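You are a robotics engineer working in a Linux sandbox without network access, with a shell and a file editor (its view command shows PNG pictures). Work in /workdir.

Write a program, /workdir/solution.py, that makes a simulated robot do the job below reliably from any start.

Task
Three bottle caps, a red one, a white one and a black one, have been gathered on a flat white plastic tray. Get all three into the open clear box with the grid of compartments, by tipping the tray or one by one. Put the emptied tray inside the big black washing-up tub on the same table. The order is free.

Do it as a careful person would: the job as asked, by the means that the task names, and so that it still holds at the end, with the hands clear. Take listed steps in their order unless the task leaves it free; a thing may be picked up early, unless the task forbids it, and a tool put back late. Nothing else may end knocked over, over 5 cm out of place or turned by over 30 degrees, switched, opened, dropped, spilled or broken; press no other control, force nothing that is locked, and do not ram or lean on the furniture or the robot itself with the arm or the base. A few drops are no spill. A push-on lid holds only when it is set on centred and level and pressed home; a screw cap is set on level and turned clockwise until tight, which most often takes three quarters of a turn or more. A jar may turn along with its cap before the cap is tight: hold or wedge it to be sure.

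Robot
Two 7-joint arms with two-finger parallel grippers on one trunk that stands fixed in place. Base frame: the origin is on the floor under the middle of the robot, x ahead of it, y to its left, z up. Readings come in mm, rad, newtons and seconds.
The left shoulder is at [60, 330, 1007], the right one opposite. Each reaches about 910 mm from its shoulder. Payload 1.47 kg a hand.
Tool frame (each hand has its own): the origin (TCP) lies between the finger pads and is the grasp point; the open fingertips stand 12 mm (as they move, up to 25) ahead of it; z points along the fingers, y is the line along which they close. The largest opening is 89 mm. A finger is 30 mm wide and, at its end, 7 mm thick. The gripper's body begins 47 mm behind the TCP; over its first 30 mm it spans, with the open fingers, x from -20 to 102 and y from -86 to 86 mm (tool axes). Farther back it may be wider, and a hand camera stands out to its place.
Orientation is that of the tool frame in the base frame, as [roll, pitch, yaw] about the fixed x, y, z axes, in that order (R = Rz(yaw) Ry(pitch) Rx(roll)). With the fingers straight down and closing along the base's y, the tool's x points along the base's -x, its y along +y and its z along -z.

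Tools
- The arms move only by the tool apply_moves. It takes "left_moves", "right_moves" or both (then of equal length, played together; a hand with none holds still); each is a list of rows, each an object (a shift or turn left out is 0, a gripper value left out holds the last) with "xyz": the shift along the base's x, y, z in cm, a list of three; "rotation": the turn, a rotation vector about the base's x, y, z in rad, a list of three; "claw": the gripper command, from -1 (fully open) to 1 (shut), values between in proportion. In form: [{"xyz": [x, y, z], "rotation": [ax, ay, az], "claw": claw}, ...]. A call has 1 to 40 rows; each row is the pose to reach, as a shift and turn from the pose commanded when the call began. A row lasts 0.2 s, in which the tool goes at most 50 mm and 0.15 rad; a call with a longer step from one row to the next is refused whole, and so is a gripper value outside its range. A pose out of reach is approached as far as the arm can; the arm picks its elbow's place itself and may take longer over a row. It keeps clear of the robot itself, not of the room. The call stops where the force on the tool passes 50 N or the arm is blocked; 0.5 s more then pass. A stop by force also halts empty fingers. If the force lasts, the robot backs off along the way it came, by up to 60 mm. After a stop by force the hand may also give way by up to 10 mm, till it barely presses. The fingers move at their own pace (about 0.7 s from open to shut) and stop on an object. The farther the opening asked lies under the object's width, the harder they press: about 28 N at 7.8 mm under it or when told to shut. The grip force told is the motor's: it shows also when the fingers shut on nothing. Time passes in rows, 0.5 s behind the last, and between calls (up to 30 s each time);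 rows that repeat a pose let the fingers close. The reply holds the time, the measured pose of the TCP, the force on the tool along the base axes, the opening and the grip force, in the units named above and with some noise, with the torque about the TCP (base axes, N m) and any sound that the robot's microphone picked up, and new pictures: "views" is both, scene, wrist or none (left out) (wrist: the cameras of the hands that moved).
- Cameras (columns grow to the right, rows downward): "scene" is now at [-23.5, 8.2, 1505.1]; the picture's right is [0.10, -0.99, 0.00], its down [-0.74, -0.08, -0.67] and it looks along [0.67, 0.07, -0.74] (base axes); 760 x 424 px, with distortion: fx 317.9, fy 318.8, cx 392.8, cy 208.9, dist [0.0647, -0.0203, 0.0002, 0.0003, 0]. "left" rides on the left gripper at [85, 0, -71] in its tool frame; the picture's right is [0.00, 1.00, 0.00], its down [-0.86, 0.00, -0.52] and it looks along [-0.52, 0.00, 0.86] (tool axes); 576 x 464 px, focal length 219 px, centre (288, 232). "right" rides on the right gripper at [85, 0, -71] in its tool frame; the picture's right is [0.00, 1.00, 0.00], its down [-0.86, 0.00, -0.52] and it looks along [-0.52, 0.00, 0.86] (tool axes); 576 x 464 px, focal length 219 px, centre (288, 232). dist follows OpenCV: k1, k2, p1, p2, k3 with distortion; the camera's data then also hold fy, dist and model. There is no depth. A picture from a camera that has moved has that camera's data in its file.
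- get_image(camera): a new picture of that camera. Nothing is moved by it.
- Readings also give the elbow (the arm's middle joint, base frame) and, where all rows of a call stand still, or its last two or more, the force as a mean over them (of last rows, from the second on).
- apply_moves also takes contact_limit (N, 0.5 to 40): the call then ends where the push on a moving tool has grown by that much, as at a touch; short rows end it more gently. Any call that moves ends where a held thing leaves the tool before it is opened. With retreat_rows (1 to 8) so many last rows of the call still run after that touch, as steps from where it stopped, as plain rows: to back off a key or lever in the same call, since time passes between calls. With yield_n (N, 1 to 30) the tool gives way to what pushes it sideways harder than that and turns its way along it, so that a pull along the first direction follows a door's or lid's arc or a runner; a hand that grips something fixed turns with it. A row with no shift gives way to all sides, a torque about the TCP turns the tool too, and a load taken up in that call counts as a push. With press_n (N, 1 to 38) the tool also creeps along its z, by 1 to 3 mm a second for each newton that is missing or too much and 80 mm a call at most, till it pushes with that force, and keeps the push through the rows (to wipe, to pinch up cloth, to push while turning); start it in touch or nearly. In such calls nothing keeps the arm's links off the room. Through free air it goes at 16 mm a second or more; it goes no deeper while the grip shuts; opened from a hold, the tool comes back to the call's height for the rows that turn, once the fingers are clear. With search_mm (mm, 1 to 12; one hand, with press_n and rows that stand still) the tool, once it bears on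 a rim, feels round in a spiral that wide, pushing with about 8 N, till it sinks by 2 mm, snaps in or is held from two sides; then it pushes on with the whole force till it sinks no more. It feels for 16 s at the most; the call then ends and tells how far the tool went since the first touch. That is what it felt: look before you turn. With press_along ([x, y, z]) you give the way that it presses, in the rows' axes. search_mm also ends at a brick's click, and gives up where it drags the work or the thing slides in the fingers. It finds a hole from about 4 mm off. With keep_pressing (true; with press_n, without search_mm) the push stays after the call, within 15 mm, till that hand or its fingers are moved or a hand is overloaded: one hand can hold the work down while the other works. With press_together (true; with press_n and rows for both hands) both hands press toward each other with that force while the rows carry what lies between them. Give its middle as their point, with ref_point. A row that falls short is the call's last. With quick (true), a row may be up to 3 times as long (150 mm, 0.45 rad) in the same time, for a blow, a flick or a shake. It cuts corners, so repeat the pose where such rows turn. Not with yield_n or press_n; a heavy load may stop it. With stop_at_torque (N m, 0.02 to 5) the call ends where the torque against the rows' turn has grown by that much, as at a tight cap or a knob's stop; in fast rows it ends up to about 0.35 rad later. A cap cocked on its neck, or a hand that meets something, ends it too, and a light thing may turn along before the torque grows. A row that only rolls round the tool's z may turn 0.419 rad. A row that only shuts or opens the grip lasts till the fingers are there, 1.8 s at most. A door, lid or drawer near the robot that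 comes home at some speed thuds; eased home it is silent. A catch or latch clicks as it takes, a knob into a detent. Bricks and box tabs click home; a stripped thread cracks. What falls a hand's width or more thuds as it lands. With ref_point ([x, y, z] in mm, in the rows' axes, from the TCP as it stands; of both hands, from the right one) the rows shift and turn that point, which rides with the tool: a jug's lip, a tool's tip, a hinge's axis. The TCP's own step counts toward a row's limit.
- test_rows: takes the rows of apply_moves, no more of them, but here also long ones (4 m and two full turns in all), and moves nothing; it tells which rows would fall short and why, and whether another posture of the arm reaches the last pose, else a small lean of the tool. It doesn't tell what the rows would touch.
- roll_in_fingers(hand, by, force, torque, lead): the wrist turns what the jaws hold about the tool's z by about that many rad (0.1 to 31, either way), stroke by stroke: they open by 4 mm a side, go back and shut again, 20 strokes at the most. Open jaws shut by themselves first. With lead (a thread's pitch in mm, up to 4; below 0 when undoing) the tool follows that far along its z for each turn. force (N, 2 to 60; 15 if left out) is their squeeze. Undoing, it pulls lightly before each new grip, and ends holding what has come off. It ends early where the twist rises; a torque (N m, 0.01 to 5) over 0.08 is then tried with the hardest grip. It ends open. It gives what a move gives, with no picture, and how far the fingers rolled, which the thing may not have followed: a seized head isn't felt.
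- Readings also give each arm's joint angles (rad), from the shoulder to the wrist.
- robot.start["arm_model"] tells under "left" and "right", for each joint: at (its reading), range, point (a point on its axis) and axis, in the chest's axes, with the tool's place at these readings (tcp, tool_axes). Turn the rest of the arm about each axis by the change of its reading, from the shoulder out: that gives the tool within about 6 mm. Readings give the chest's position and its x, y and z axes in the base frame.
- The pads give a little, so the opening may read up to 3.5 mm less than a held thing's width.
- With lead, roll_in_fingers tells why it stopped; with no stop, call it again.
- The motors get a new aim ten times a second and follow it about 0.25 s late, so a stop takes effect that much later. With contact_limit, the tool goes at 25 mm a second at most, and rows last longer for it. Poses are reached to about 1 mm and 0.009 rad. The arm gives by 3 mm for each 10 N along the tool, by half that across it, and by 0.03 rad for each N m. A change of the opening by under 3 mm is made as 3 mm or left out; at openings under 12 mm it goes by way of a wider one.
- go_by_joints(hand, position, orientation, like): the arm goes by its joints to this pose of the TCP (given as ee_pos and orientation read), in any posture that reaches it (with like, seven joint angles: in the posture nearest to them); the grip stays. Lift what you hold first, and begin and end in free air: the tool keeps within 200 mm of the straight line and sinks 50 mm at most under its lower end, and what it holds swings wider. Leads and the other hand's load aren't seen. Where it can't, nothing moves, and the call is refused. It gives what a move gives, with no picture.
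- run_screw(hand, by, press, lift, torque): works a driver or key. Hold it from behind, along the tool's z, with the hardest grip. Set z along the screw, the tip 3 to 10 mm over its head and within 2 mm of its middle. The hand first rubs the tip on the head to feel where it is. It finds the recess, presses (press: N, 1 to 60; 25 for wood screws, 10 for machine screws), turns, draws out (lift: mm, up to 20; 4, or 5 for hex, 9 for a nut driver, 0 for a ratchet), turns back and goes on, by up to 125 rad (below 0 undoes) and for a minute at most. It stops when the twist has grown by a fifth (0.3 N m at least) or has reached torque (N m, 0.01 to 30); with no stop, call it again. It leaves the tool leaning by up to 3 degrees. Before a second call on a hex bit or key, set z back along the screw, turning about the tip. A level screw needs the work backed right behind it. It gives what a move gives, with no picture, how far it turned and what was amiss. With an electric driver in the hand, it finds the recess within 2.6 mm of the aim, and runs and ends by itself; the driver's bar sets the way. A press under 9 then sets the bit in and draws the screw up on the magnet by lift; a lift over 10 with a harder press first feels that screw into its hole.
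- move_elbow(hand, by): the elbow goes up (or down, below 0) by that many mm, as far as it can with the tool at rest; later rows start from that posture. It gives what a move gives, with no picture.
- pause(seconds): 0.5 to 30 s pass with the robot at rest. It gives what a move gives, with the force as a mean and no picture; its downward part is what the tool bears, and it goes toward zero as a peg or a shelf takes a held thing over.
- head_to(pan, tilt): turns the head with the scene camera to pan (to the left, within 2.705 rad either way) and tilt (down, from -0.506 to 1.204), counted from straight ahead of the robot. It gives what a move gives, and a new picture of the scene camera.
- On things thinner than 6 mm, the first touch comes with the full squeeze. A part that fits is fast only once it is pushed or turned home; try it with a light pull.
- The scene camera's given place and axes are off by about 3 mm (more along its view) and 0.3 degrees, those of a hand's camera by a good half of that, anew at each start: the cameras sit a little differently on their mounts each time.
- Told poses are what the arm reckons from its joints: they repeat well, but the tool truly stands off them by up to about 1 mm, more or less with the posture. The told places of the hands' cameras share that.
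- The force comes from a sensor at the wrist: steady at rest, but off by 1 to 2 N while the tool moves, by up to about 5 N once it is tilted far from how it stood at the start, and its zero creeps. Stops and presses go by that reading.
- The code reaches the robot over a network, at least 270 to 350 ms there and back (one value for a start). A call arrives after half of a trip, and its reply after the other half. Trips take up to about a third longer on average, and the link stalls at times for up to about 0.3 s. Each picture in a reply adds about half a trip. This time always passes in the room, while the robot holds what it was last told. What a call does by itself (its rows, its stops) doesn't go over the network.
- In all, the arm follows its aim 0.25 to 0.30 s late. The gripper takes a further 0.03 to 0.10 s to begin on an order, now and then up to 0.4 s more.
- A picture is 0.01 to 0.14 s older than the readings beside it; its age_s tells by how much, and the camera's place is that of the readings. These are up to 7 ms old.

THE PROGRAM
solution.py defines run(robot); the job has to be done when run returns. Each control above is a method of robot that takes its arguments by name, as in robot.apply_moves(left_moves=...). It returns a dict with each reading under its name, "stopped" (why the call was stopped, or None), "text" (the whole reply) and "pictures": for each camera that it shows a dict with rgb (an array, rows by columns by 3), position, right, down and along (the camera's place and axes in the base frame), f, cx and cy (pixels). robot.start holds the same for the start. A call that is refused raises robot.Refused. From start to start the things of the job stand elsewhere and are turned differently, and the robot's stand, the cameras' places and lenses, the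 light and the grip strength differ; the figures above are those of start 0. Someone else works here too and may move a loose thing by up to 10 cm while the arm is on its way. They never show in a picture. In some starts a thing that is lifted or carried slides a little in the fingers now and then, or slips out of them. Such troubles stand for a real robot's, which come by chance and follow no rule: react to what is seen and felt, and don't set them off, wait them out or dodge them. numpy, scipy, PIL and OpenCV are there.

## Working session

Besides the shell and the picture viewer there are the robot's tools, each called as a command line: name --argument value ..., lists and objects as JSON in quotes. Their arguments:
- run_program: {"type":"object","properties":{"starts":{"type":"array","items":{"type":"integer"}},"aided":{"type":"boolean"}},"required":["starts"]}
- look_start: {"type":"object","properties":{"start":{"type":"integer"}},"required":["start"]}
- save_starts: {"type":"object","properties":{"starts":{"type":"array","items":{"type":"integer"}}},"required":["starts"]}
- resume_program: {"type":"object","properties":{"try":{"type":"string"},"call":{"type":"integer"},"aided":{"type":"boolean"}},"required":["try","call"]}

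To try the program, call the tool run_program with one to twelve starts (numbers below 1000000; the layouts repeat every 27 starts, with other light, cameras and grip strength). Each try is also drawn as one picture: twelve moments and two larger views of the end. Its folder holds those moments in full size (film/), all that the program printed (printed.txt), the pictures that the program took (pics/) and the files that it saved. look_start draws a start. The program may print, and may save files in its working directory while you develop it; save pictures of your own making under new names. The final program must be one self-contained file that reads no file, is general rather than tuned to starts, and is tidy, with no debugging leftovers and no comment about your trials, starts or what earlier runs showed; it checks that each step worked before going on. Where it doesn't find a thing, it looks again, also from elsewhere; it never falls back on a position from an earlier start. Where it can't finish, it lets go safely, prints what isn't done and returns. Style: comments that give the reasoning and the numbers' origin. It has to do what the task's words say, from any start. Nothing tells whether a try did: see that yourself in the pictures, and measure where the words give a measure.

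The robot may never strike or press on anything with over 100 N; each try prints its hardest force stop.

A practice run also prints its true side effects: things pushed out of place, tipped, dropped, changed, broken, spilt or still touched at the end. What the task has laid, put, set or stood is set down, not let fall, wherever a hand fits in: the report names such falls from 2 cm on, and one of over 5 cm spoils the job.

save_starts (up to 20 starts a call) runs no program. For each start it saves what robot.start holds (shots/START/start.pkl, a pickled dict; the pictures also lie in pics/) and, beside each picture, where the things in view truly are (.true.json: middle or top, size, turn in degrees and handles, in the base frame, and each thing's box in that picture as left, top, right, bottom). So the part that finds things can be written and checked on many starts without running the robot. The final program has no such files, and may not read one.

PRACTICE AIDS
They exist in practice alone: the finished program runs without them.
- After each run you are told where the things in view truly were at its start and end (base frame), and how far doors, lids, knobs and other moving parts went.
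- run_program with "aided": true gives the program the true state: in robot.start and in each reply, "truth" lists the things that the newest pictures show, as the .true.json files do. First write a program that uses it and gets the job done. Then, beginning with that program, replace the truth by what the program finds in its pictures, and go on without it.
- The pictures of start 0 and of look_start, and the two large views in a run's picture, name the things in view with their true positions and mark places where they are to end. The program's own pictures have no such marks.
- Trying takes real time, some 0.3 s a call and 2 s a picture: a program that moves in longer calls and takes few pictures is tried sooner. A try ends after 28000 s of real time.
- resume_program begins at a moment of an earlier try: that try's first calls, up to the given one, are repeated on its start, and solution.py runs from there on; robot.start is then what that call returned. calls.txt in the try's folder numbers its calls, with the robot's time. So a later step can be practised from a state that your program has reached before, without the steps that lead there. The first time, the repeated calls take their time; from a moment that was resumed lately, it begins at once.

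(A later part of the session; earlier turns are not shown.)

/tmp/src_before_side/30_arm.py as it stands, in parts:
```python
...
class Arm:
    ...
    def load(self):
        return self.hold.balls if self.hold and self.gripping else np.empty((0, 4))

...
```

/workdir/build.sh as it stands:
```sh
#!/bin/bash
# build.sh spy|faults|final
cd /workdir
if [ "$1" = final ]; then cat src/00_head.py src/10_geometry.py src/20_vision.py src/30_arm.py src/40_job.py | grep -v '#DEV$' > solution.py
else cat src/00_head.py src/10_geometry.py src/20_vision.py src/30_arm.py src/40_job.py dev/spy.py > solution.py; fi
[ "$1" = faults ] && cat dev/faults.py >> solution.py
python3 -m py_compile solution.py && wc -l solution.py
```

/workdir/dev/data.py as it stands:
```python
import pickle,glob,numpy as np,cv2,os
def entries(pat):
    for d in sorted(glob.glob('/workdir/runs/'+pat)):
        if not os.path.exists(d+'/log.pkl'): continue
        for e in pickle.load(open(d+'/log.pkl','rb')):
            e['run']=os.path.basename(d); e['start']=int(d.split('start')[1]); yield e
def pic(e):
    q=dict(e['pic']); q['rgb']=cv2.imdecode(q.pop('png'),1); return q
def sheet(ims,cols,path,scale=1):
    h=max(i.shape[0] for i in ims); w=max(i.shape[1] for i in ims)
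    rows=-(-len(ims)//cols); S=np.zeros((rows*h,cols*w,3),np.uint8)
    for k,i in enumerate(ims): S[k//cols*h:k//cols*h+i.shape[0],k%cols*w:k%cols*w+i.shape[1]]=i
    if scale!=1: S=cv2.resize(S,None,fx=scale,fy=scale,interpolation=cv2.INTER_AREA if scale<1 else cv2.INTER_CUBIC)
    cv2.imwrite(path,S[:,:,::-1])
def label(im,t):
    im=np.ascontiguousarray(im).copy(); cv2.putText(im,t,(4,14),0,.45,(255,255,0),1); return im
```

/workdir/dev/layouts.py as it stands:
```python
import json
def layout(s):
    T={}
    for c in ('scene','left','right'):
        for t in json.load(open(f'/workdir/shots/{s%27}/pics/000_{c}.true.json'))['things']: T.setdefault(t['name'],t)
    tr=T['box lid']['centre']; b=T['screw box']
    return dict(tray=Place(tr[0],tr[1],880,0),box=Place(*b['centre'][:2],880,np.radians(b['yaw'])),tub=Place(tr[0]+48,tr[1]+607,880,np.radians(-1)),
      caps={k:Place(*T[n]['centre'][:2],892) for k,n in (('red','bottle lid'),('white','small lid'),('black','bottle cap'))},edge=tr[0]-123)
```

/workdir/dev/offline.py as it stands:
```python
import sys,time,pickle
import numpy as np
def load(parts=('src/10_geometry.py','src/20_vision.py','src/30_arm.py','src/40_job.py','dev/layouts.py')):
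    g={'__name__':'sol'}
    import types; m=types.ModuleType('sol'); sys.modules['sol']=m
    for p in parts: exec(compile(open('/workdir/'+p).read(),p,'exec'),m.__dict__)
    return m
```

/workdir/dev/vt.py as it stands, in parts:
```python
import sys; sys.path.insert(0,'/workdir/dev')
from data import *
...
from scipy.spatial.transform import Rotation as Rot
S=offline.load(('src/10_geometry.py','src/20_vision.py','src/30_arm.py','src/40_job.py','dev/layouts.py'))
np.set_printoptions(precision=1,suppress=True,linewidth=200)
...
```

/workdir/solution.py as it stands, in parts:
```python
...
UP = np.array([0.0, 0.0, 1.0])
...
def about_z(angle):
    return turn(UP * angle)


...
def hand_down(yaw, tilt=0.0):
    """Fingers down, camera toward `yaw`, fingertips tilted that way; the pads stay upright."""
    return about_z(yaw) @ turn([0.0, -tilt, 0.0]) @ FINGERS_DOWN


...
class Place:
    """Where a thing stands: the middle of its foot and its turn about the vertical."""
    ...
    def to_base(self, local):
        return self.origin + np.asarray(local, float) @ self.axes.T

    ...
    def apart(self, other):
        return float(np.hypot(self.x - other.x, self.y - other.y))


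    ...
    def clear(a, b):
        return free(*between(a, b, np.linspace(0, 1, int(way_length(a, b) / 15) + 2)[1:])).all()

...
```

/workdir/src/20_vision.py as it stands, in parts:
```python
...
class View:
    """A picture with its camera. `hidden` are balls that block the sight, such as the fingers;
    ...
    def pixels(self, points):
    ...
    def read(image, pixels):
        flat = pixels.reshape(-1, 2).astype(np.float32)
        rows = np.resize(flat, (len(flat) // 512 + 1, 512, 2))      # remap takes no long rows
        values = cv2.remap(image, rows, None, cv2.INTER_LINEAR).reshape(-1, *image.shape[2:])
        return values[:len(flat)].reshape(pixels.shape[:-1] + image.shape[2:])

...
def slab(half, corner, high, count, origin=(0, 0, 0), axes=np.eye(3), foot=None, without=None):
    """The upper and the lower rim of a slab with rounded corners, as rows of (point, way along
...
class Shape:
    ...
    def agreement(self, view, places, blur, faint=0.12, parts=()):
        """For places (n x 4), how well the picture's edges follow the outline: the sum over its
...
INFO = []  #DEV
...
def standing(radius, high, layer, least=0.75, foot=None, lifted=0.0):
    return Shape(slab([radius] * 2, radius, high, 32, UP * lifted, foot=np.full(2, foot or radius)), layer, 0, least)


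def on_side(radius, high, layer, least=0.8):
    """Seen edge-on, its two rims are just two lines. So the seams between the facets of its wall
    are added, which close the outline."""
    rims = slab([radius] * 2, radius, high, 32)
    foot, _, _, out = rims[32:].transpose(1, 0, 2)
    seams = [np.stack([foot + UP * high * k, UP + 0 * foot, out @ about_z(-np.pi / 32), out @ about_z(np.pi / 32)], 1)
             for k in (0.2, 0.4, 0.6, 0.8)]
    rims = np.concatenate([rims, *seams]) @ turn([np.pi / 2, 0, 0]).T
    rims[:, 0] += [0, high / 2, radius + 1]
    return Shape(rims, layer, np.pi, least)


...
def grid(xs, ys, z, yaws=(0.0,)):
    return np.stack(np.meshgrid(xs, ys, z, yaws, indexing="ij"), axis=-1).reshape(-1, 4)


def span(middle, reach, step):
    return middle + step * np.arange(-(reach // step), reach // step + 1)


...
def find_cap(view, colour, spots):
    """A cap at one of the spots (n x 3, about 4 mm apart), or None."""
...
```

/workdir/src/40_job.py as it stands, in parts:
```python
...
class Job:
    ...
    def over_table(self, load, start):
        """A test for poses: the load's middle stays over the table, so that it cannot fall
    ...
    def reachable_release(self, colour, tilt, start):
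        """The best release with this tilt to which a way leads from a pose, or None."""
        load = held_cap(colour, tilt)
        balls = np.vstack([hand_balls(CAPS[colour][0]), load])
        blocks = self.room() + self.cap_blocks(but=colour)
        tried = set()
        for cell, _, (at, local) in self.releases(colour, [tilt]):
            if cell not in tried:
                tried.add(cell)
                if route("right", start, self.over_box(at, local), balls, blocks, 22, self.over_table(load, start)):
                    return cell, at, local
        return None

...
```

```bash
cd /workdir; cat > /tmp/d1.py <<'E'
import sys; sys.path.insert(0,'/workdir/dev')
from vt import *
r=np.random.default_rng(0)
for k in range(6):
    R=S.hand_down(r.uniform(-1,1),.3); eye=np.array([600,-300,1120.])
    pic_=dict(rgb=np.full((464,576,3),200,np.uint8),position=eye,right=R@[0,1,0],down=R@[-.86,0,-.52],along=R@[-.52,0,.86],f=219,cx=288,cy=232)
    v=S.View(pic_); pl=S.Place(600+r.uniform(-80,80),-300+r.uniform(-80,80),892,r.uniform(0,3))
    sh=S.on_side(15.5,20,'dark')
    px=v.pixels(pl.to_base(sh.rims[:,0]))
    cv2.fillConvexPoly(pic_['rgb'],cv2.convexHull((px*16).astype(np.int32)),(15,15,15),cv2.LINE_AA,4)
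    v=S.View(pic_); f,s,c=sh.agreement(v,np.r_[pl.origin,pl.yaw][None],1.)
    spots=S.grid(S.span(600,120,4),S.span(-300,120,4),892)[:,:3]
    S.INFO.clear(); a=S.find_cap(v,'black',spots)
    print((f/s).round(2).tolist(),c,a and round(a.apart(pl),1),[i[1] for i in S.INFO])
E
python3 /tmp/d1.py; python3 - <<'E'
p='src/20_vision.py'; s=open(p).read()
def rep(a,b,n=1):
    global s
    assert s.count(a)==n,(a,s.count(a)); s=s.replace(a,b)
rep('''    seams = [np.stack([foot + UP * high * k, UP + 0 * foot, out @ about_z(-np.pi / 32), out @ about_z(np.pi / 32)], 1)
             for k in (0.2, 0.4, 0.6, 0.8)]
''','''    facets = out @ about_z(np.pi / 32), out @ about_z(-np.pi / 32)
    seams = [np.stack([foot + UP * high * k, UP + 0 * foot, *facets], axis=1) for k in (0.2, 0.4, 0.6, 0.8)]
''')
rep('''    return Shape(slab([radius] * 2, radius, high, 32, UP * lifted, foot=np.full(2, foot or radius)), layer, 0, least)
''','''    rims = slab([radius] * 2, radius, high, 32, UP * lifted, foot=np.full(2, foot or radius))
    return Shape(rims, layer, 0, least)
''')
open(p,'w').write(s)
E
echo after; python3 /tmp/d1.py; sed -n 1215p solution.py
```

```text
[0.6] [40] 2.4 ['b']
[0.6] [40] None []
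[0.6] [40] 1.9 ['b']
[0.6] [40] 2.6 ['b']
[0.59] [40] 1.6 ['b']
[0.59] [40] 1.7 ['b']
after
[1.0] [40] 2.4 ['b']
[0.99] [40] 0.1 ['bs']
[0.99] [40] 1.9 ['b']
[0.99] [40] 2.6 ['b']
[0.98] [40] 1.6 ['b']
[0.99] [40] 1.7 ['b']
                if route("right", start, self.over_box(at, local), balls, blocks, 22, self.over_table(load, start)):
```

```bash
cd /workdir; python3 - <<'E'
p='src/40_job.py'; s=open(p).read()
def rep(a,b,n=1):
    global s
    assert s.count(a)==n,(a,s.count(a)); s=s.replace(a,b)
rep('''        tried = set()
''','''        tried, safe = set(), self.over_table(load, start)
''')
rep('balls, blocks, 22, self.over_table(load, start)):','balls, blocks, 22, safe):')
open(p,'w').write(s)
E
timeout 560 python3 /tmp/a4.py '011*' '012*' '014*' '015*' '017*' '022*' | cut -c1-200
```

```text
black cell false b 1 [0.76 0.76] [-0.02 -0.02] [-0.71 -0.71] [-0.39 -0.39] [-0.96 -0.96] [(1, 43)]
black cell false bs 1 [0.82 0.82] [-0.09 -0.09] [-0.29 -0.29] [-0.10 -0.10] [-1.00 -1.00] [(7, 50)]
black cell ok b 11 [0.75 0.98] [-0.04 0.13] [-2.03 -0.63] [-1.50 -0.23] [-3.18 -1.36] 
black cell ok bs 1 [0.87 0.87] [0.05 0.05] [-1.51 -1.51] [-0.61 -0.61] [-2.16 -2.16] 
black table0 false bs 1 [0.87 0.87] [0.06 0.06] [-0.58 -0.58] [-0.23 -0.23] [-1.83 -1.83] [(54, 125)]
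black table0 false? b 2 [0.92 0.95] [0.08 0.10] [-0.63 -0.58] [-0.54 -0.39] [-1.52 -1.50] [(56, 121), (56, 124)]
black table0 ok b 10 [0.79 0.96] [0.04 0.09] [-0.92 -0.34] [-0.85 -0.24] [-1.85 -1.44] 
black tray0 false? b 3 [0.82 0.87] [0.15 0.17] [-0.63 -0.27] [-0.57 -0.22] [-1.68 -1.19] [(59, 102), (59, 105), (59, 122)]
black tray0 miss  4  [(54, 43), (81, 91), (101, 34), (107, 15)]
black tray0 ok b 139 [0.95 1.00] [-0.08 0.15] [-1.98 -0.69] [-1.53 -0.28] [-3.60 -1.03] 
black tray0 ok bs 3 [0.80 0.84] [-0.01 0.08] [-1.65 -1.41] [-0.97 -0.51] [-1.88 -1.78] 
black tray180 ok b 25 [0.96 1.00] [0.01 0.17] [-2.98 -2.35] [-1.64 -0.60] [-3.20 -2.53] 
red cell miss  1  [(14, 72)]
red cell ok r 20 [0.91 0.98] [0.78 1.19] [-0.99 -0.41] [-0.85 -0.21] [-1.39 -0.70] 
red table180 miss  7  [(54, 84), (54, 106), (54, 127), (56, 84), (56, 103), (56, 107), (56, 109)]
red table180 ok r 12 [0.71 0.89] [0.43 0.56] [-0.01 0.44] [0.12 0.51] [-0.79 -0.66] 
red tray0 miss  6  [(54, 11), (54, 35), (54, 65), (56, 53), (81, 65), (81, 91)]
red tray0 ok r 119 [0.80 0.99] [0.59 1.56] [-1.37 1.75] [-0.88 1.83] [-1.62 -0.64] 
red tray90 false? r 10 [0.78 0.92] [0.42 0.61] [-0.40 0.48] [0.22 0.71] [-1.26 -0.70] [(59, 57), (59, 60), (59, 80), (59, 83), (59, 87), (59, 89), (59, 102), (59, 109)]
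white cell miss  1  [(1, 59)]
white cell ok top 30 [0.86 1.00] [-0.05 0.11] [-0.09 0.63] [-0.09 0.63] [-0.35 0.15] 
white cell ok wsc 1 [0.83 0.83] [-0.05 -0.05] [0.69 0.69] [0.70 0.70] [-0.03 -0.03] 
white table0 ok top 6 [0.98 1.00] [0.03 0.12] [0.88 1.29] [0.88 1.31] [0.01 0.23] 
white table180 false? w 2 [0.90 0.91] [0.09 0.10] [0.53 0.59] [0.68 0.74] [-0.37 -0.31] [(56, 121), (56, 124)]
white table180 miss  3  [(56, 100), (56, 103), (56, 107)]
white table180 ok top 4 [0.85 0.90] [0.07 0.10] [0.37 0.56] [0.68 1.05] [-0.67 -0.37] 
white table180 ok w 8 [0.89 0.99] [0.10 0.11] [-0.25 2.15] [0.50 2.59] [-0.99 -0.33] 
white table180 ok ws 1 [0.89 0.89] [0.09 0.09] [1.33 1.33] [1.33 1.33] [-0.19 -0.19] 
white table90 false top 1 [0.81 0.81] [0.32 0.32] [0.07 0.07] [0.08 0.08] [-0.42 -0.42] [(54, 35)]
white table90 miss  1  [(54, 33)]
white table90 ok wsc 2 [0.77 0.77] [0.02 0.04] [0.21 0.22] [0.21 0.22] [0.05 0.08] 
white tray0 false? top 4 [0.82 0.88] [0.16 0.17] [0.27 0.39] [0.65 0.84] [-0.63 -0.45] [(59, 83), (59, 102), (59, 105), (59, 125)]
white tray0 false? w 3 [0.97 0.97] [0.17 0.17] [-0.17 0.48] [0.39 0.63] [-0.99 -0.38] [(59, 80), (59, 87), (59, 122)]
white tray0 miss  6  [(59, 33), (57, 75), (81, 28), (81, 93), (208, 16), (208, 38)]
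white tray0 ok top 94 [0.82 1.00] [-0.07 0.12] [-0.23 1.35] [-0.19 1.37] [-0.50 0.24] 
white tray180 miss  4  [(56, 53), (56, 55), (56, 74), (56, 86)]
white tray180 ok l 9 [0.81 0.95] [0.10 0.11] [-0.67 -0.42] [-0.16 0.04] [-0.88 -0.49] 
white tray180 ok top 1 [0.83 0.83] [0.10 0.10] [-0.05 -0.05] [0.45 0.45] [-0.64 -0.64] 
white tray90 false? w 2 [0.98 0.98] [0.15 0.17] [0.53 0.59] [0.71 0.80] [-0.41 -0.34] [(57, 106), (57, 109)]
```

```bash
cd /workdir; ./build.sh final; grep -c "DEV\|Spy" solution.py; cp solution.py /tmp/final_v1.py
```

```text
1541 solution.py
0
```

run_program --starts '[145,146,147,148,149,150,151,152,153,154,155,156]'

```text
start 145: the program ran to its end; ended at 247 s after 118 calls; force stops 0; side effects: none; picture: runs/024_start145/film.png
truly, at the start (base frame, mm): bottle lid middle [744.0, -309.0, 902.0], turned 106.0 degrees; screw box middle [754.0, -130.0, 899.0], turned -59.0 degrees; small lid middle [587.0, -374.0, 900.0], turned 52.0 degrees; bottle cap middle [700.0, -370.0, 902.0], turned -90.0 degrees; box lid middle [660.0, -370.0, 886.0], turned -90.0 degrees
truly, at the end (base frame, mm): bottle lid middle [721.0, -151.0, 898.0], turned 90.0 degrees; screw box middle [754.0, -130.0, 899.0], turned -59.0 degrees; small lid middle [692.0, -82.0, 893.0], turned 7.0 degrees; bottle cap middle [788.0, -213.0, 900.0], turned -56.0 degrees; box lid middle [709.0, 274.0, 890.0], turned 3.0 degrees; wash tub top [708.0, 240.0, 884.0], turned -92.0 degrees
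truly, parts that move: screw box latch turns from 0 (shut) to 100 (open) degrees: 62 at the start, 62 to 62 on the way, 62 at the end; screw box lid turns from 0 (shut) to 100 (open) degrees: 96 at the start, 96 to 96 on the way, 96 at the end; left stove knob turns from 0 (shut) to 160 (open) degrees: 0 at the start, 0 to 0 on the way, 0 at the end; igniter button slides from 0 (shut) to 5 (open) mm: -0 at the start, -0 to -0 on the way, -0 at the end; right stove knob turns from 0 (shut) to 160 (open) degrees: 0 at the start, 0 to 0 on the way, 0 at the end; left wind shield turns from 0 (shut) to 100 (open) degrees: 92 at the start, 92 to 92 on the way, 92 at the end
the white cap is not where it was
Done: the caps are in the box, the tray is in the tub.

start 146: the program ran to its end; ended at 251 s after 120 calls; force stops 0; side effects: none; picture: runs/024_start146/film.png
truly, at the start (base frame, mm): bottle lid middle [508.0, -363.0, 902.0], turned 55.0 degrees; screw box middle [674.0, -194.0, 899.0], turned 98.0 degrees; small lid middle [569.0, -481.0, 900.0], turned 22.0 degrees; bottle cap middle [600.0, -420.0, 902.0], turned -90.0 degrees; box lid middle [560.0, -420.0, 886.0], turned -90.0 degrees; wash tub top [608.0, 187.0, 884.0], turned -91.0 degrees; screw box latch middle [583.0, -206.0, 1085.0], turned to 62.0 degrees (shut 0.0, open 100.0); screw box lid middle [585.0, -206.0, 991.0], turned to 96.0 degrees (shut 0.0, open 100.0)
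truly, at the end (base frame, mm): bottle lid middle [712.0, -187.0, 895.0], turned 68.0 degrees; screw box middle [675.0, -195.0, 899.0], turned 97.0 degrees; small lid middle [716.0, -262.0, 892.0], turned 11.0 degrees; bottle cap middle [694.0, -122.0, 898.0], turned -81.0 degrees; box lid middle [608.0, 230.0, 890.0], turned -9.0 degrees; wash tub top [618.0, 200.0, 884.0], turned -91.0 degrees; jar lid middle [505.0, 606.0, 928.0], turned -90.0 degrees; glass jar middle [555.0, 534.0, 928.0], turned -77.0 degrees; short jar middle [539.0, 606.0, 927.0], turned -90.0 degrees; drinking glass middle [534.0, 668.0, 938.0], turned -95.0 degrees; small jar middle [599.0, 463.0, 936.0], turned -80.0 degrees; screw box latch middle [584.0, -207.0, 1085.0], turned to 62.0 degrees (shut 0.0, open 100.0); jar spatula middle [573.0, 438.0, 898.0], turned -66.0 degrees
truly, parts that move: screw box latch turns from 0 (shut) to 100 (open) degrees: 62 at the start, 62 to 62 on the way, 62 at the end; screw box lid turns from 0 (shut) to 100 (open) degrees: 96 at the start, 96 to 96 on the way, 96 at the end; left stove knob turns from 0 (shut) to 160 (open) degrees: 0 at the start, 0 to 0 on the way, 0 at the end; igniter button slides from 0 (shut) to 5 (open) mm: -0 at the start, -0 to -0 on the way, -0 at the end; right stove knob turns from 0 (shut) to 160 (open) degrees: 0 at the start, 0 to 0 on the way, 0 at the end; left wind shield turns from 0 (shut) to 100 (open) degrees: 92 at the start, 92 to 92 on the way, 92 at the end
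Done: the caps are in the box, the tray is in the tub.

start 147: the program ran to its end; ended at 239 s after 114 calls; force stops 0; side effects: none; picture: runs/024_start147/film.png
truly, at the start (base frame, mm): bottle lid middle [638.0, -329.0, 902.0], turned -104.0 degrees; screw box middle [745.0, -121.0, 899.0], turned -123.0 degrees; small lid middle [640.0, -431.0, 900.0], turned 54.0 degrees; bottle cap middle [750.0, -370.0, 902.0], turned -90.0 degrees; box lid middle [710.0, -370.0, 886.0], turned -90.0 degrees
truly, at the end (base frame, mm): bottle lid middle [711.0, -109.0, 898.0], turned -49.0 degrees; screw box middle [744.0, -120.0, 899.0], turned -123.0 degrees; small lid middle [673.0, -165.0, 896.0], turned 123.0 degrees; bottle cap middle [751.0, -48.0, 896.0], turned -54.0 degrees; box lid middle [758.0, 271.0, 890.0], turned 3.0 degrees; wash tub top [758.0, 237.0, 884.0], turned -91.0 degrees
truly, parts that move: screw box latch turns from 0 (shut) to 100 (open) degrees: 62 at the start, 62 to 62 on the way, 62 at the end; screw box lid turns from 0 (shut) to 100 (open) degrees: 96 at the start, 96 to 96.2 on the way, 96.2 at the end; left stove knob turns from 0 (shut) to 160 (open) degrees: 0 at the start, 0 to 0 on the way, 0 at the end; igniter button slides from 0 (shut) to 5 (open) mm: -0 at the start, -0 to -0 on the way, -0 at the end; right stove knob turns from 0 (shut) to 160 (open) degrees: 0 at the start, 0 to 0 on the way, 0 at the end
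Done: the caps are in the box, the tray is in the tub.

start 148: the program ran to its end; ended at 237 s after 117 calls; force stops 0; side effects: none; picture: runs/024_start148/film.png
truly, at the start (base frame, mm): bottle lid middle [681.0, -350.0, 902.0], turned 138.0 degrees; screw box middle [779.0, -191.0, 899.0], turned 27.0 degrees; small lid middle [627.0, -486.0, 900.0], turned 147.0 degrees; bottle cap middle [700.0, -420.0, 902.0], turned -90.0 degrees; box lid middle [660.0, -420.0, 886.0], turned -90.0 degrees; screw box latch middle [738.0, -109.0, 1085.0], turned to 62.0 degrees (shut 0.0, open 100.0)
truly, at the end (base frame, mm): bottle lid middle [799.0, -222.0, 895.0], turned 146.0 degrees; screw box middle [779.0, -191.0, 899.0], turned 27.0 degrees; small lid middle [730.0, -252.0, 892.0], turned -178.0 degrees; bottle cap middle [850.0, -186.0, 897.0], turned -36.0 degrees; box lid middle [704.0, 218.0, 890.0], turned 0.0 degrees; wash tub top [708.0, 188.0, 884.0], turned -91.0 degrees; jar lid middle [605.0, 606.0, 928.0], turned -90.0 degrees
truly, parts that move: screw box latch turns from 0 (shut) to 100 (open) degrees: 62 at the start, 62 to 62 on the way, 62 at the end; screw box lid turns from 0 (shut) to 100 (open) degrees: 96 at the start, 96 to 96 on the way, 96 at the end; left stove knob turns from 0 (shut) to 160 (open) degrees: 0 at the start, 0 to 0 on the way, 0 at the end; igniter button slides from 0 (shut) to 5 (open) mm: -0 at the start, -0 to -0 on the way, -0 at the end; right stove knob turns from 0 (shut) to 160 (open) degrees: 0 at the start, 0 to 0 on the way, 0 at the end; left wind shield turns from 0 (shut) to 100 (open) degrees: 92 at the start, 92 to 92 on the way, 92 at the end
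Done: the caps are in the box, the tray is in the tub.

start 149: the program ran to its end; ended at 356 s after 179 calls; force stops 0; side effects: screw was pushed out of place; screw box latch was changed; picture: runs/024_start149/film.png
truly, at the start (base frame, mm): bottle lid middle [679.0, -248.0, 902.0], turned 121.0 degrees; screw box middle [677.0, -64.0, 899.0], turned -155.0 degrees; small lid middle [656.0, -387.0, 900.0], turned 109.0 degrees; bottle cap middle [700.0, -320.0, 902.0], turned -90.0 degrees; box lid middle [660.0, -320.0, 886.0], turned -90.0 degrees; screw box latch middle [716.0, -147.0, 1085.0], turned to 62.0 degrees (shut 0.0, open 100.0); screw box lid middle [715.0, -146.0, 991.0], turned to 96.0 degrees (shut 0.0, open 100.0)
truly, at the end (base frame, mm): bottle lid middle [644.0, -46.0, 906.0], turned 119.0 degrees; screw box middle [636.0, -72.0, 899.0], turned -161.0 degrees; small lid middle [553.0, -55.0, 892.0], turned 126.0 degrees; bottle cap middle [686.0, -16.0, 898.0], turned -70.0 degrees; box lid middle [706.0, 318.0, 890.0], turned 1.0 degrees; wash tub top [708.0, 287.0, 884.0], turned -91.0 degrees
truly, parts that move: screw box latch turns from 0 (shut) to 100 (open) degrees: 62 at the start, 62 to 70.3 on the way, 70.3 at the end; screw box lid turns from 0 (shut) to 100 (open) degrees: 96 at the start, 96 to 100 on the way, 100 at the end; left stove knob turns from 0 (shut) to 160 (open) degrees: 0 at the start, 0 to 0 on the way, 0 at the end; igniter button slides from 0 (shut) to 5 (open) mm: -0 at the start, -0 to -0 on the way, -0 at the end; right stove knob turns from 0 (shut) to 160 (open) degrees: 0 at the start, 0 to 0 on the way, 0 at the end
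missed the red cap
the right hand did not get there (stopped in row 5 (right hand): the held thing left the tool; the commanded pose is now the measured one)
the red cap is not seen in its compartment
Done: the caps are in the box, the tray is in the tub.

start 150: the program ran to its end; ended at 284 s after 132 calls; force stops 0; side effects: none; picture: runs/024_start150/film.png
truly, at the start (base frame, mm): bottle lid middle [718.0, -391.0, 902.0], turned -139.0 degrees; screw box middle [763.0, -90.0, 899.0], turned 34.0 degrees; small lid middle [611.0, -380.0, 900.0], turned -88.0 degrees; bottle cap middle [700.0, -320.0, 902.0], turned -90.0 degrees; box lid middle [660.0, -320.0, 886.0], turned -90.0 degrees; screw box latch middle [712.0, -14.0, 1085.0], turned to 62.0 degrees (shut 0.0, open 100.0)
truly, at the end (base frame, mm): bottle lid middle [789.0, -109.0, 896.0], turned -128.0 degrees; screw box middle [763.0, -90.0, 899.0], turned 34.0 degrees; small lid middle [723.0, -154.0, 895.0], turned -38.0 degrees; bottle cap middle [684.0, -103.0, 900.0], turned -44.0 degrees; box lid middle [710.0, 323.0, 890.0], turned 2.0 degrees; wash tub top [711.0, 291.0, 884.0], turned -91.0 degrees
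truly, parts that move: screw box latch turns from 0 (shut) to 100 (open) degrees: 62 at the start, 62 to 62 on the way, 62 at the end; screw box lid turns from 0 (shut) to 100 (open) degrees: 96 at the start, 96 to 96 on the way, 96 at the end; left stove knob turns from 0 (shut) to 160 (open) degrees: 0 at the start, 0 to 0 on the way, 0 at the end; right stove knob turns from 0 (shut) to 160 (open) degrees: 0 at the start, 0 to 0 on the way, 0 at the end; left wind shield turns from 0 (shut) to 100 (open) degrees: 92 at the start, 92 to 92 on the way, 92 at the end; igniter button slides from 0 (shut) to 5 (open) mm: -0 at the start, -0 to -0 on the way, -0 at the end
the black cap is not where it was
the right hand did not get there (stopped in row 4 (right hand): the held thing left the tool; the commanded pose is now the measured one)
Done: the caps are in the box, the tray is in the tub.

start 151: the program ran to its end; ended at 221 s after 107 calls; force stops 0; side effects: none; picture: runs/024_start151/film.png
truly, at the start (base frame, mm): bottle lid middle [509.0, -417.0, 902.0], turned 135.0 degrees; screw box middle [615.0, -91.0, 899.0], turned -9.0 degrees; small lid middle [606.0, -303.0, 900.0], turned -44.0 degrees; bottle cap middle [600.0, -370.0, 902.0], turned -90.0 degrees; box lid middle [560.0, -370.0, 886.0], turned -90.0 degrees; wash tub top [608.0, 237.0, 884.0], turned -91.0 degrees; screw box latch middle [629.0, -1.0, 1085.0], turned to 62.0 degrees (shut 0.0, open 100.0); screw box lid middle [629.0, -2.0, 991.0], turned to 96.0 degrees (shut 0.0, open 100.0); washing-up tub middle [608.0, 237.0, 947.0], turned -91.0 degrees
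truly, at the end (base frame, mm): bottle lid middle [608.0, -126.0, 896.0], turned 137.0 degrees; screw box middle [614.0, -92.0, 899.0], turned -9.0 degrees; small lid middle [689.0, -136.0, 895.0], turned -104.0 degrees; bottle cap middle [543.0, -107.0, 896.0], turned -92.0 degrees; box lid middle [604.0, 268.0, 890.0], turned 0.0 degrees; wash tub top [608.0, 237.0, 884.0], turned -91.0 degrees; jar lid middle [505.0, 656.0, 928.0], turned -90.0 degrees; glass jar middle [555.0, 584.0, 928.0], turned -77.0 degrees; small jar middle [599.0, 513.0, 936.0], turned -80.0 degrees; short jar middle [539.0, 656.0, 927.0], turned -90.0 degrees; jar spatula middle [573.0, 487.0, 898.0], turned -66.0 degrees; drinking glass middle [534.0, 718.0, 938.0], turned -95.0 degrees
truly, parts that move: screw box latch turns from 0 (shut) to 100 (open) degrees: 62 at the start, 62 to 62 on the way, 62 at the end; screw box lid turns from 0 (shut) to 100 (open) degrees: 96 at the start, 96 to 96.2 on the way, 96.2 at the end; left stove knob turns from 0 (shut) to 160 (open) degrees: 0 at the start, 0 to 0 on the way, 0 at the end; igniter button slides from 0 (shut) to 5 (open) mm: -0 at the start, -0 to -0 on the way, -0 at the end; right stove knob turns from 0 (shut) to 160 (open) degrees: 0 at the start, 0 to 0 on the way, 0 at the end
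Done: the caps are in the box, the tray is in the tub.

start 152: the program ran to its end; ended at 246 s after 121 calls; force stops 0; side effects: none; picture: runs/024_start152/film.png
truly, at the start (base frame, mm): bottle lid middle [539.0, -329.0, 902.0], turned 41.0 degrees; screw box middle [688.0, -167.0, 899.0], turned -7.0 degrees; small lid middle [594.0, -433.0, 900.0], turned -97.0 degrees; bottle cap middle [650.0, -370.0, 902.0], turned -90.0 degrees; box lid middle [610.0, -370.0, 886.0], turned -90.0 degrees; wash tub top [658.0, 237.0, 884.0], turned -91.0 degrees; screw box latch middle [698.0, -76.0, 1085.0], turned to 62.0 degrees (shut 0.0, open 100.0)
truly, at the end (base frame, mm): bottle lid middle [612.0, -195.0, 896.0], turned 41.0 degrees; screw box middle [687.0, -168.0, 899.0], turned -6.0 degrees; small lid middle [687.0, -204.0, 894.0], turned -80.0 degrees; bottle cap middle [754.0, -204.0, 897.0], turned -87.0 degrees; box lid middle [655.0, 268.0, 890.0], turned -1.0 degrees; wash tub top [659.0, 238.0, 884.0], turned -91.0 degrees; jar lid middle [555.0, 656.0, 928.0], turned -90.0 degrees
truly, parts that move: screw box latch turns from 0 (shut) to 100 (open) degrees: 62 at the start, 62 to 62 on the way, 62 at the end; screw box lid turns from 0 (shut) to 100 (open) degrees: 96 at the start, 96 to 96.1 on the way, 96.1 at the end; left stove knob turns from 0 (shut) to 160 (open) degrees: 0 at the start, 0 to 0 on the way, 0 at the end; igniter button slides from 0 (shut) to 5 (open) mm: -0 at the start, -0 to -0 on the way, -0 at the end; right stove knob turns from 0 (shut) to 160 (open) degrees: 0 at the start, 0 to 0 on the way, 0 at the end; left wind shield turns from 0 (shut) to 100 (open) degrees: 92 at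 the start, 92 to 92 on the way, 92 at the end
the right hand did not get there (stopped in row 4 (right hand): the held thing left the tool; the commanded pose is now the measured one)
Done: the caps are in the box, the tray is in the tub.

start 153: the program ran to its end; ended at 221 s after 106 calls; force stops 0; side effects: none; picture: runs/024_start153/film.png
truly, at the start (base frame, mm): bottle lid middle [696.0, -444.0, 902.0], turned -78.0 degrees; screw box middle [710.0, -109.0, 899.0], turned 35.0 degrees; small lid middle [707.0, -305.0, 900.0], turned 154.0 degrees; bottle cap middle [700.0, -370.0, 902.0], turned -90.0 degrees; box lid middle [660.0, -370.0, 886.0], turned -90.0 degrees; screw box latch middle [658.0, -33.0, 1085.0], turned to 62.0 degrees (shut 0.0, open 100.0); screw box lid middle [659.0, -35.0, 991.0], turned to 96.0 degrees (shut 0.0, open 100.0)
truly, at the end (base frame, mm): bottle lid middle [731.0, -137.0, 896.0], turned -36.0 degrees; screw box middle [710.0, -109.0, 899.0], turned 35.0 degrees; small lid middle [670.0, -180.0, 894.0], turned 139.0 degrees; bottle cap middle [784.0, -90.0, 897.0], turned -73.0 degrees; box lid middle [706.0, 272.0, 890.0], turned 1.0 degrees; wash tub top [708.0, 241.0, 884.0], turned -91.0 degrees
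truly, parts that move: screw box latch turns from 0 (shut) to 100 (open) degrees: 62 at the start, 62 to 62 on the way, 62 at the end; screw box lid turns from 0 (shut) to 100 (open) degrees: 96 at the start, 96 to 96.1 on the way, 96.1 at the end; left stove knob turns from 0 (shut) to 160 (open) degrees: 0 at the start, 0 to 0 on the way, 0 at the end; igniter button slides from 0 (shut) to 5 (open) mm: -0 at the start, -0 to -0 on the way, -0 at the end; right stove knob turns from 0 (shut) to 160 (open) degrees: 0 at the start, 0 to 0 on the way, 0 at the end; left wind shield turns from 0 (shut) to 100 (open) degrees: 92 at the start, 92 to 92 on the way, 92 at the end
Done: the caps are in the box, the tray is in the tub.

start 154: the program ran to its end; ended at 344 s after 164 calls; force stops 0; side effects: none; picture: runs/024_start154/film.png
truly, at the start (base frame, mm): bottle lid middle [676.0, -365.0, 902.0], turned -101.0 degrees; screw box middle [719.0, -180.0, 899.0], turned -166.0 degrees; small lid middle [614.0, -432.0, 900.0], turned -22.0 degrees; bottle cap middle [700.0, -420.0, 902.0], turned -90.0 degrees; box lid middle [660.0, -420.0, 886.0], turned -90.0 degrees; washing-up tub middle [708.0, 187.0, 947.0], turned -91.0 degrees
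truly, at the end (base frame, mm): bottle lid middle [712.0, -149.0, 903.0], turned -123.0 degrees; screw box middle [718.0, -179.0, 899.0], turned -166.0 degrees; small lid middle [646.0, -152.0, 895.0], turned -4.0 degrees; bottle cap middle [776.0, -136.0, 896.0], turned -67.0 degrees; box lid middle [705.0, 223.0, 890.0], turned 3.0 degrees; wash tub top [705.0, 190.0, 884.0], turned -91.0 degrees; jar lid middle [605.0, 606.0, 928.0], turned -90.0 degrees
truly, parts that move: screw box latch turns from 0 (shut) to 100 (open) degrees: 62 at the start, 62 to 62 on the way, 62 at the end; screw box lid turns from 0 (shut) to 100 (open) degrees: 96 at the start, 96 to 96.1 on the way, 96.1 at the end; left stove knob turns from 0 (shut) to 160 (open) degrees: 0 at the start, 0 to 0 on the way, 0 at the end; right stove knob turns from 0 (shut) to 160 (open) degrees: 0 at the start, 0 to 0 on the way, 0 at the end
the right hand did not get there (stopped in row 4 (right hand): the held thing left the tool; the commanded pose is now the measured one)
Done: the caps are in the box, the tray is in the tub.

start 155: the program ran to its end; ended at 237 s after 106 calls; force stops 0; side effects: none; picture: runs/024_start155/film.png
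truly, at the start (base frame, mm): bottle lid middle [599.0, -340.0, 902.0], turned 41.0 degrees; screw box middle [623.0, -37.0, 899.0], turned 75.0 degrees; small lid middle [732.0, -251.0, 900.0], turned -155.0 degrees; bottle cap middle [700.0, -320.0, 902.0], turned -90.0 degrees; box lid middle [660.0, -320.0, 886.0], turned -90.0 degrees; wash tub top [708.0, 287.0, 884.0], turned -91.0 degrees; screw box latch middle [534.0, -14.0, 1085.0], turned to 62.0 degrees (shut 0.0, open 100.0); screw box lid middle [536.0, -14.0, 991.0], turned to 96.0 degrees (shut 0.0, open 100.0)
truly, at the end (base frame, mm): bottle lid middle [656.0, -45.0, 896.0], turned 34.0 degrees; screw box middle [623.0, -37.0, 899.0], turned 75.0 degrees; small lid middle [636.0, -114.0, 892.0], turned -72.0 degrees; bottle cap middle [668.0, 22.0, 897.0], turned 102.0 degrees; box lid middle [705.0, 321.0, 890.0], turned 2.0 degrees; wash tub top [706.0, 289.0, 884.0], turned -91.0 degrees
truly, parts that move: screw box latch turns from 0 (shut) to 100 (open) degrees: 62 at the start, 62 to 62 on the way, 62 at the end; screw box lid turns from 0 (shut) to 100 (open) degrees: 96 at the start, 96 to 96 on the way, 96 at the end; left stove knob turns from 0 (shut) to 160 (open) degrees: 0 at the start, 0 to 0 on the way, 0 at the end; right stove knob turns from 0 (shut) to 160 (open) degrees: 0 at the start, 0 to 0 on the way, 0 at the end
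Done: the caps are in the box, the tray is in the tub.

start 156: the program ran to its end; ended at 274 s after 127 calls; force stops 0; side effects: none; picture: runs/024_start156/film.png
truly, at the start (base frame, mm): bottle lid middle [657.0, -234.0, 902.0], turned -169.0 degrees; screw box middle [772.0, 31.0, 899.0], turned -165.0 degrees; small lid middle [662.0, -325.0, 900.0], turned -14.0 degrees; bottle cap middle [750.0, -270.0, 902.0], turned -90.0 degrees; box lid middle [710.0, -270.0, 886.0], turned -90.0 degrees
truly, at the end (base frame, mm): bottle lid middle [761.0, 65.0, 898.0], turned -169.0 degrees; screw box middle [772.0, 31.0, 899.0], turned -165.0 degrees; small lid middle [695.0, 46.0, 893.0], turned -14.0 degrees; bottle cap middle [702.0, -44.0, 900.0], turned -61.0 degrees; box lid middle [756.0, 373.0, 890.0], turned 2.0 degrees; wash tub top [756.0, 341.0, 884.0], turned -91.0 degrees
truly, parts that move: screw box latch turns from 0 (shut) to 100 (open) degrees: 62 at the start, 62 to 62 on the way, 62 at the end; screw box lid turns from 0 (shut) to 100 (open) degrees: 96 at the start, 96 to 96 on the way, 96 at the end; left stove knob turns from 0 (shut) to 160 (open) degrees: 0 at the start, 0 to 0 on the way, 0 at the end; igniter button slides from 0 (shut) to 5 (open) mm: -0 at the start, -0 to -0 on the way, -0 at the end; right stove knob turns from 0 (shut) to 160 (open) degrees: 0 at the start, 0 to 0 on the way, 0 at the end
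the black cap is not seen in its compartment
Done: the caps are in the box, the tray is in the tub.
```

```bash
cd /workdir; ls runs/024_start149 runs/024_start149/pics | head -60; sed -n 25,95p runs/024_start149/calls.txt | cut -c1-220; ./build.sh spy
```

```text
runs/024_start149:
calls.txt
film
film.png
pics
printed.txt
solution.py

runs/024_start149/pics:
000_left.json
000_left.png
000_right.json
000_right.png
000_scene.json
000_scene.png
006_scene.json
006_scene.png
010_right.json
010_right.png
015_right.json
015_right.png
020_right.json
020_right.png
030_right.json
030_right.png
036_right.json
036_right.png
046_right.json
046_right.png
050_right.json
050_right.png
062_right.json
062_right.png
071_right.json
071_right.png
074_right.json
074_right.png
084_right.json
084_right.png
089_right.json
089_right.png
092_right.json
092_right.png
103_right.json
103_right.png
109_right.json
109_right.png
114_right.json
114_right.png
118_right.json
118_right.png
125_right.json
125_right.png
132_right.json
132_right.png
140_right.json
140_right.png
143_right.json
143_right.png
153_right.json
25 68.7 s apply_moves
26 70.2 s apply_moves
27 72.1 s apply_moves
28 72.4 s get_image
29 77.2 s test_rows
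30 79.3 s apply_moves
31 81.1 s apply_moves
32 82.7 s apply_moves
33 84.5 s apply_moves
34 85.8 s apply_moves
35 87.1 s apply_moves
36 87.4 s get_image
37 89.1 s apply_moves
38 91.3 s apply_moves
39 91.7 s get_image
40 93.7 s apply_moves
41 95.3 s apply_moves
42 97.0 s apply_moves
43 98.6 s apply_moves
44 99.3 s test_rows
45 101.4 s apply_moves
46 103.0 s apply_moves
47 105.1 s apply_moves
48 106.5 s apply_moves
49 106.9 s get_image
50 112.9 s apply_moves
51 113.6 s test_rows
52 116.1 s apply_moves
53 117.3 s apply_moves
54 119.6 s apply_moves
55 119.9 s get_image
56 121.5 s apply_moves
57 124.0 s apply_moves
58 124.5 s get_image
59 126.8 s apply_moves
60 128.9 s apply_moves
61 130.5 s apply_moves
62 131.1 s test_rows
63 132.9 s apply_moves
64 135.0 s apply_moves
65 136.7 s apply_moves
66 137.0 s get_image
67 140.9 s apply_moves
68 141.2 s test_rows
69 143.3 s apply_moves
70 143.6 s get_image
71 145.2 s apply_moves
72 147.4 s apply_moves
73 147.8 s get_image
74 149.8 s apply_moves
75 151.7 s apply_moves
76 153.7 s test_rows
77 155.8 s apply_moves
78 157.7 s apply_moves
79 159.6 s apply_moves
80 161.4 s apply_moves
81 163.7 s apply_moves
82 164.0 s get_image
83 165.8 s apply_moves
84 169.8 s apply_moves
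85 171.3 s apply_moves
86 173.4 s apply_moves
87 173.7 s get_image
88 175.5 s apply_moves
89 175.9 s test_rows
90 177.5 s apply_moves
91 179.1 s apply_moves
92 179.4 s get_image
93 180.8 s test_rows
94 182.9 s apply_moves
95 183.3 s get_image
1597 solution.py
```

View /workdir/runs/024_start149/film.png

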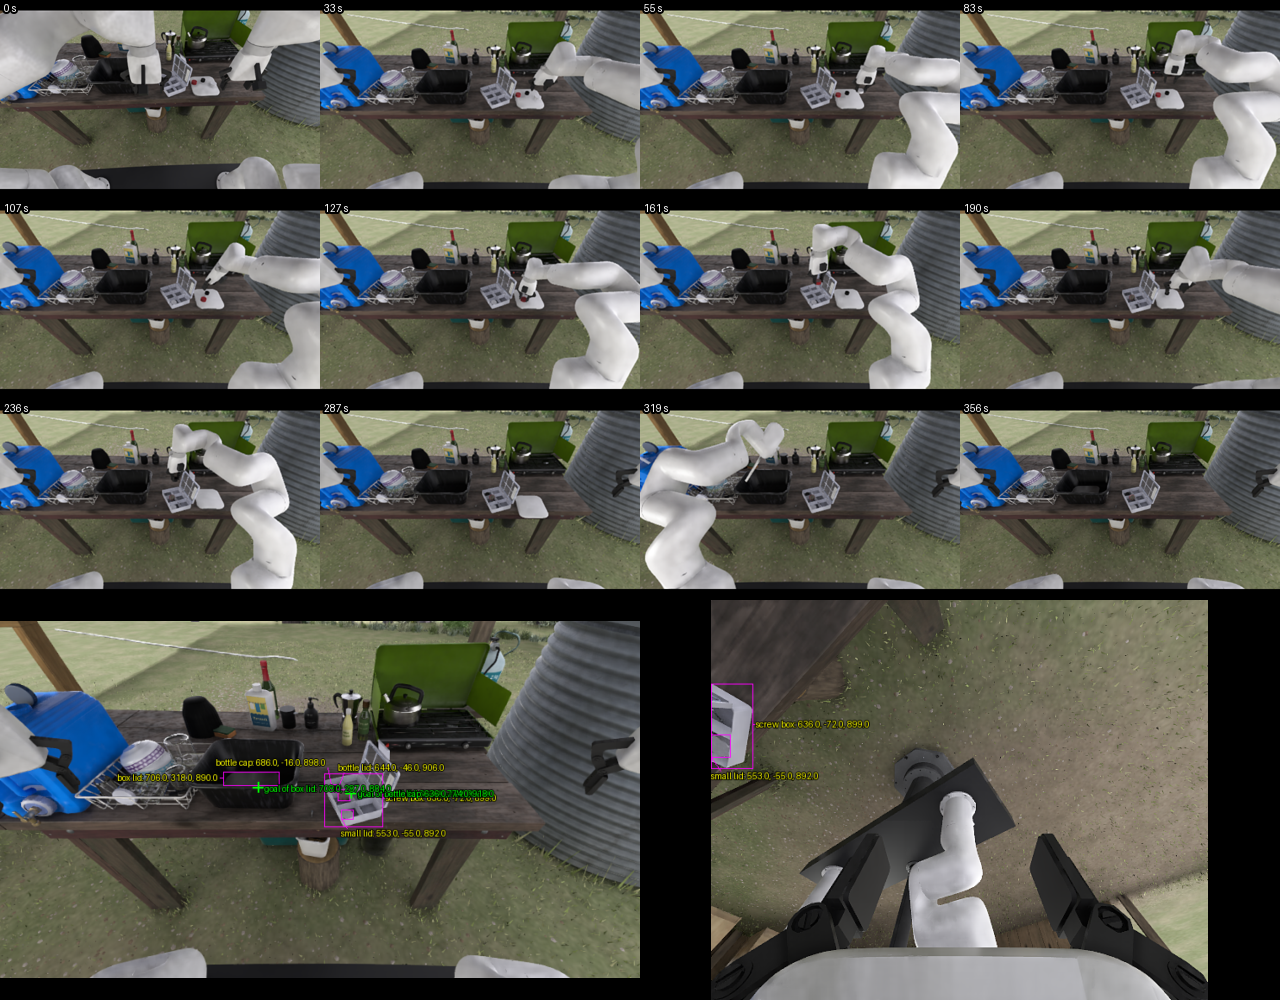

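run_program --starts '[149]' --aided true

```text
start 149: the program ran to its end; ended at 268 s after 126 calls; force stops 0; side effects: none; picture: runs/025_start149/film.png
truly, at the start (base frame, mm): bottle lid middle [679.0, -248.0, 902.0], turned 121.0 degrees; screw box middle [677.0, -64.0, 899.0], turned -155.0 degrees; small lid middle [656.0, -387.0, 900.0], turned 109.0 degrees; bottle cap middle [700.0, -320.0, 902.0], turned -90.0 degrees; box lid middle [660.0, -320.0, 886.0], turned -90.0 degrees; screw box latch middle [716.0, -147.0, 1085.0], turned to 62.0 degrees (shut 0.0, open 100.0); screw box lid middle [715.0, -146.0, 991.0], turned to 96.0 degrees (shut 0.0, open 100.0)
truly, at the end (base frame, mm): bottle lid middle [658.0, -34.0, 899.0], turned 162.0 degrees; screw box middle [676.0, -62.0, 899.0], turned -155.0 degrees; small lid middle [603.0, -49.0, 895.0], turned 138.0 degrees; bottle cap middle [720.0, -10.0, 896.0], turned -77.0 degrees; box lid middle [709.0, 322.0, 890.0], turned 3.0 degrees; wash tub top [709.0, 288.0, 884.0], turned -91.0 degrees
truly, parts that move: screw box latch turns from 0 (shut) to 100 (open) degrees: 62 at the start, 62 to 62 on the way, 62 at the end; screw box lid turns from 0 (shut) to 100 (open) degrees: 96 at the start, 96 to 96 on the way, 96 at the end; left stove knob turns from 0 (shut) to 160 (open) degrees: 0 at the start, 0 to 0 on the way, 0 at the end; igniter button slides from 0 (shut) to 5 (open) mm: -0 at the start, -0 to -0 on the way, -0 at the end; right stove knob turns from 0 (shut) to 160 (open) degrees: 0 at the start, 0 to 0 on the way, 0 at the end
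Done: the caps are in the box, the tray is in the tub.
cpu 37
```

```bash
cd /workdir; cat runs/024_start149/pics/046_right.json; cat > /tmp/d2.py <<'E'
import sys,json; sys.path.insert(0,'/workdir/dev')
from vt import *
d=sys.argv[1]; lo,hi=map(int,sys.argv[2:4]); ims=[]
for f in sorted(glob.glob(d+'/pics/*_right.png')):
    n=int(os.path.basename(f)[:3])
    if lo<=n<=hi:
        j=json.load(open(f[:-4]+'.json')); ims.append(label(cv2.imread(f)[:,:,::-1],f"{n} {np.round(j['position']).tolist()}"))
sheet(ims,4,'/tmp/o.png',.66)
E
python3 /tmp/d2.py runs/024_start149 25 135
```

```text
{"position": [754.8, -282.2, 1051.5], "right": [-0.3834, -0.9236, 0.0024], "down": [-0.7896, 0.3291, 0.5179], "along": [-0.4791, 0.1966, -0.8555], "f": 218.7, "cx": 288.0, "cy": 232.0, "age_s": 0.052}
```

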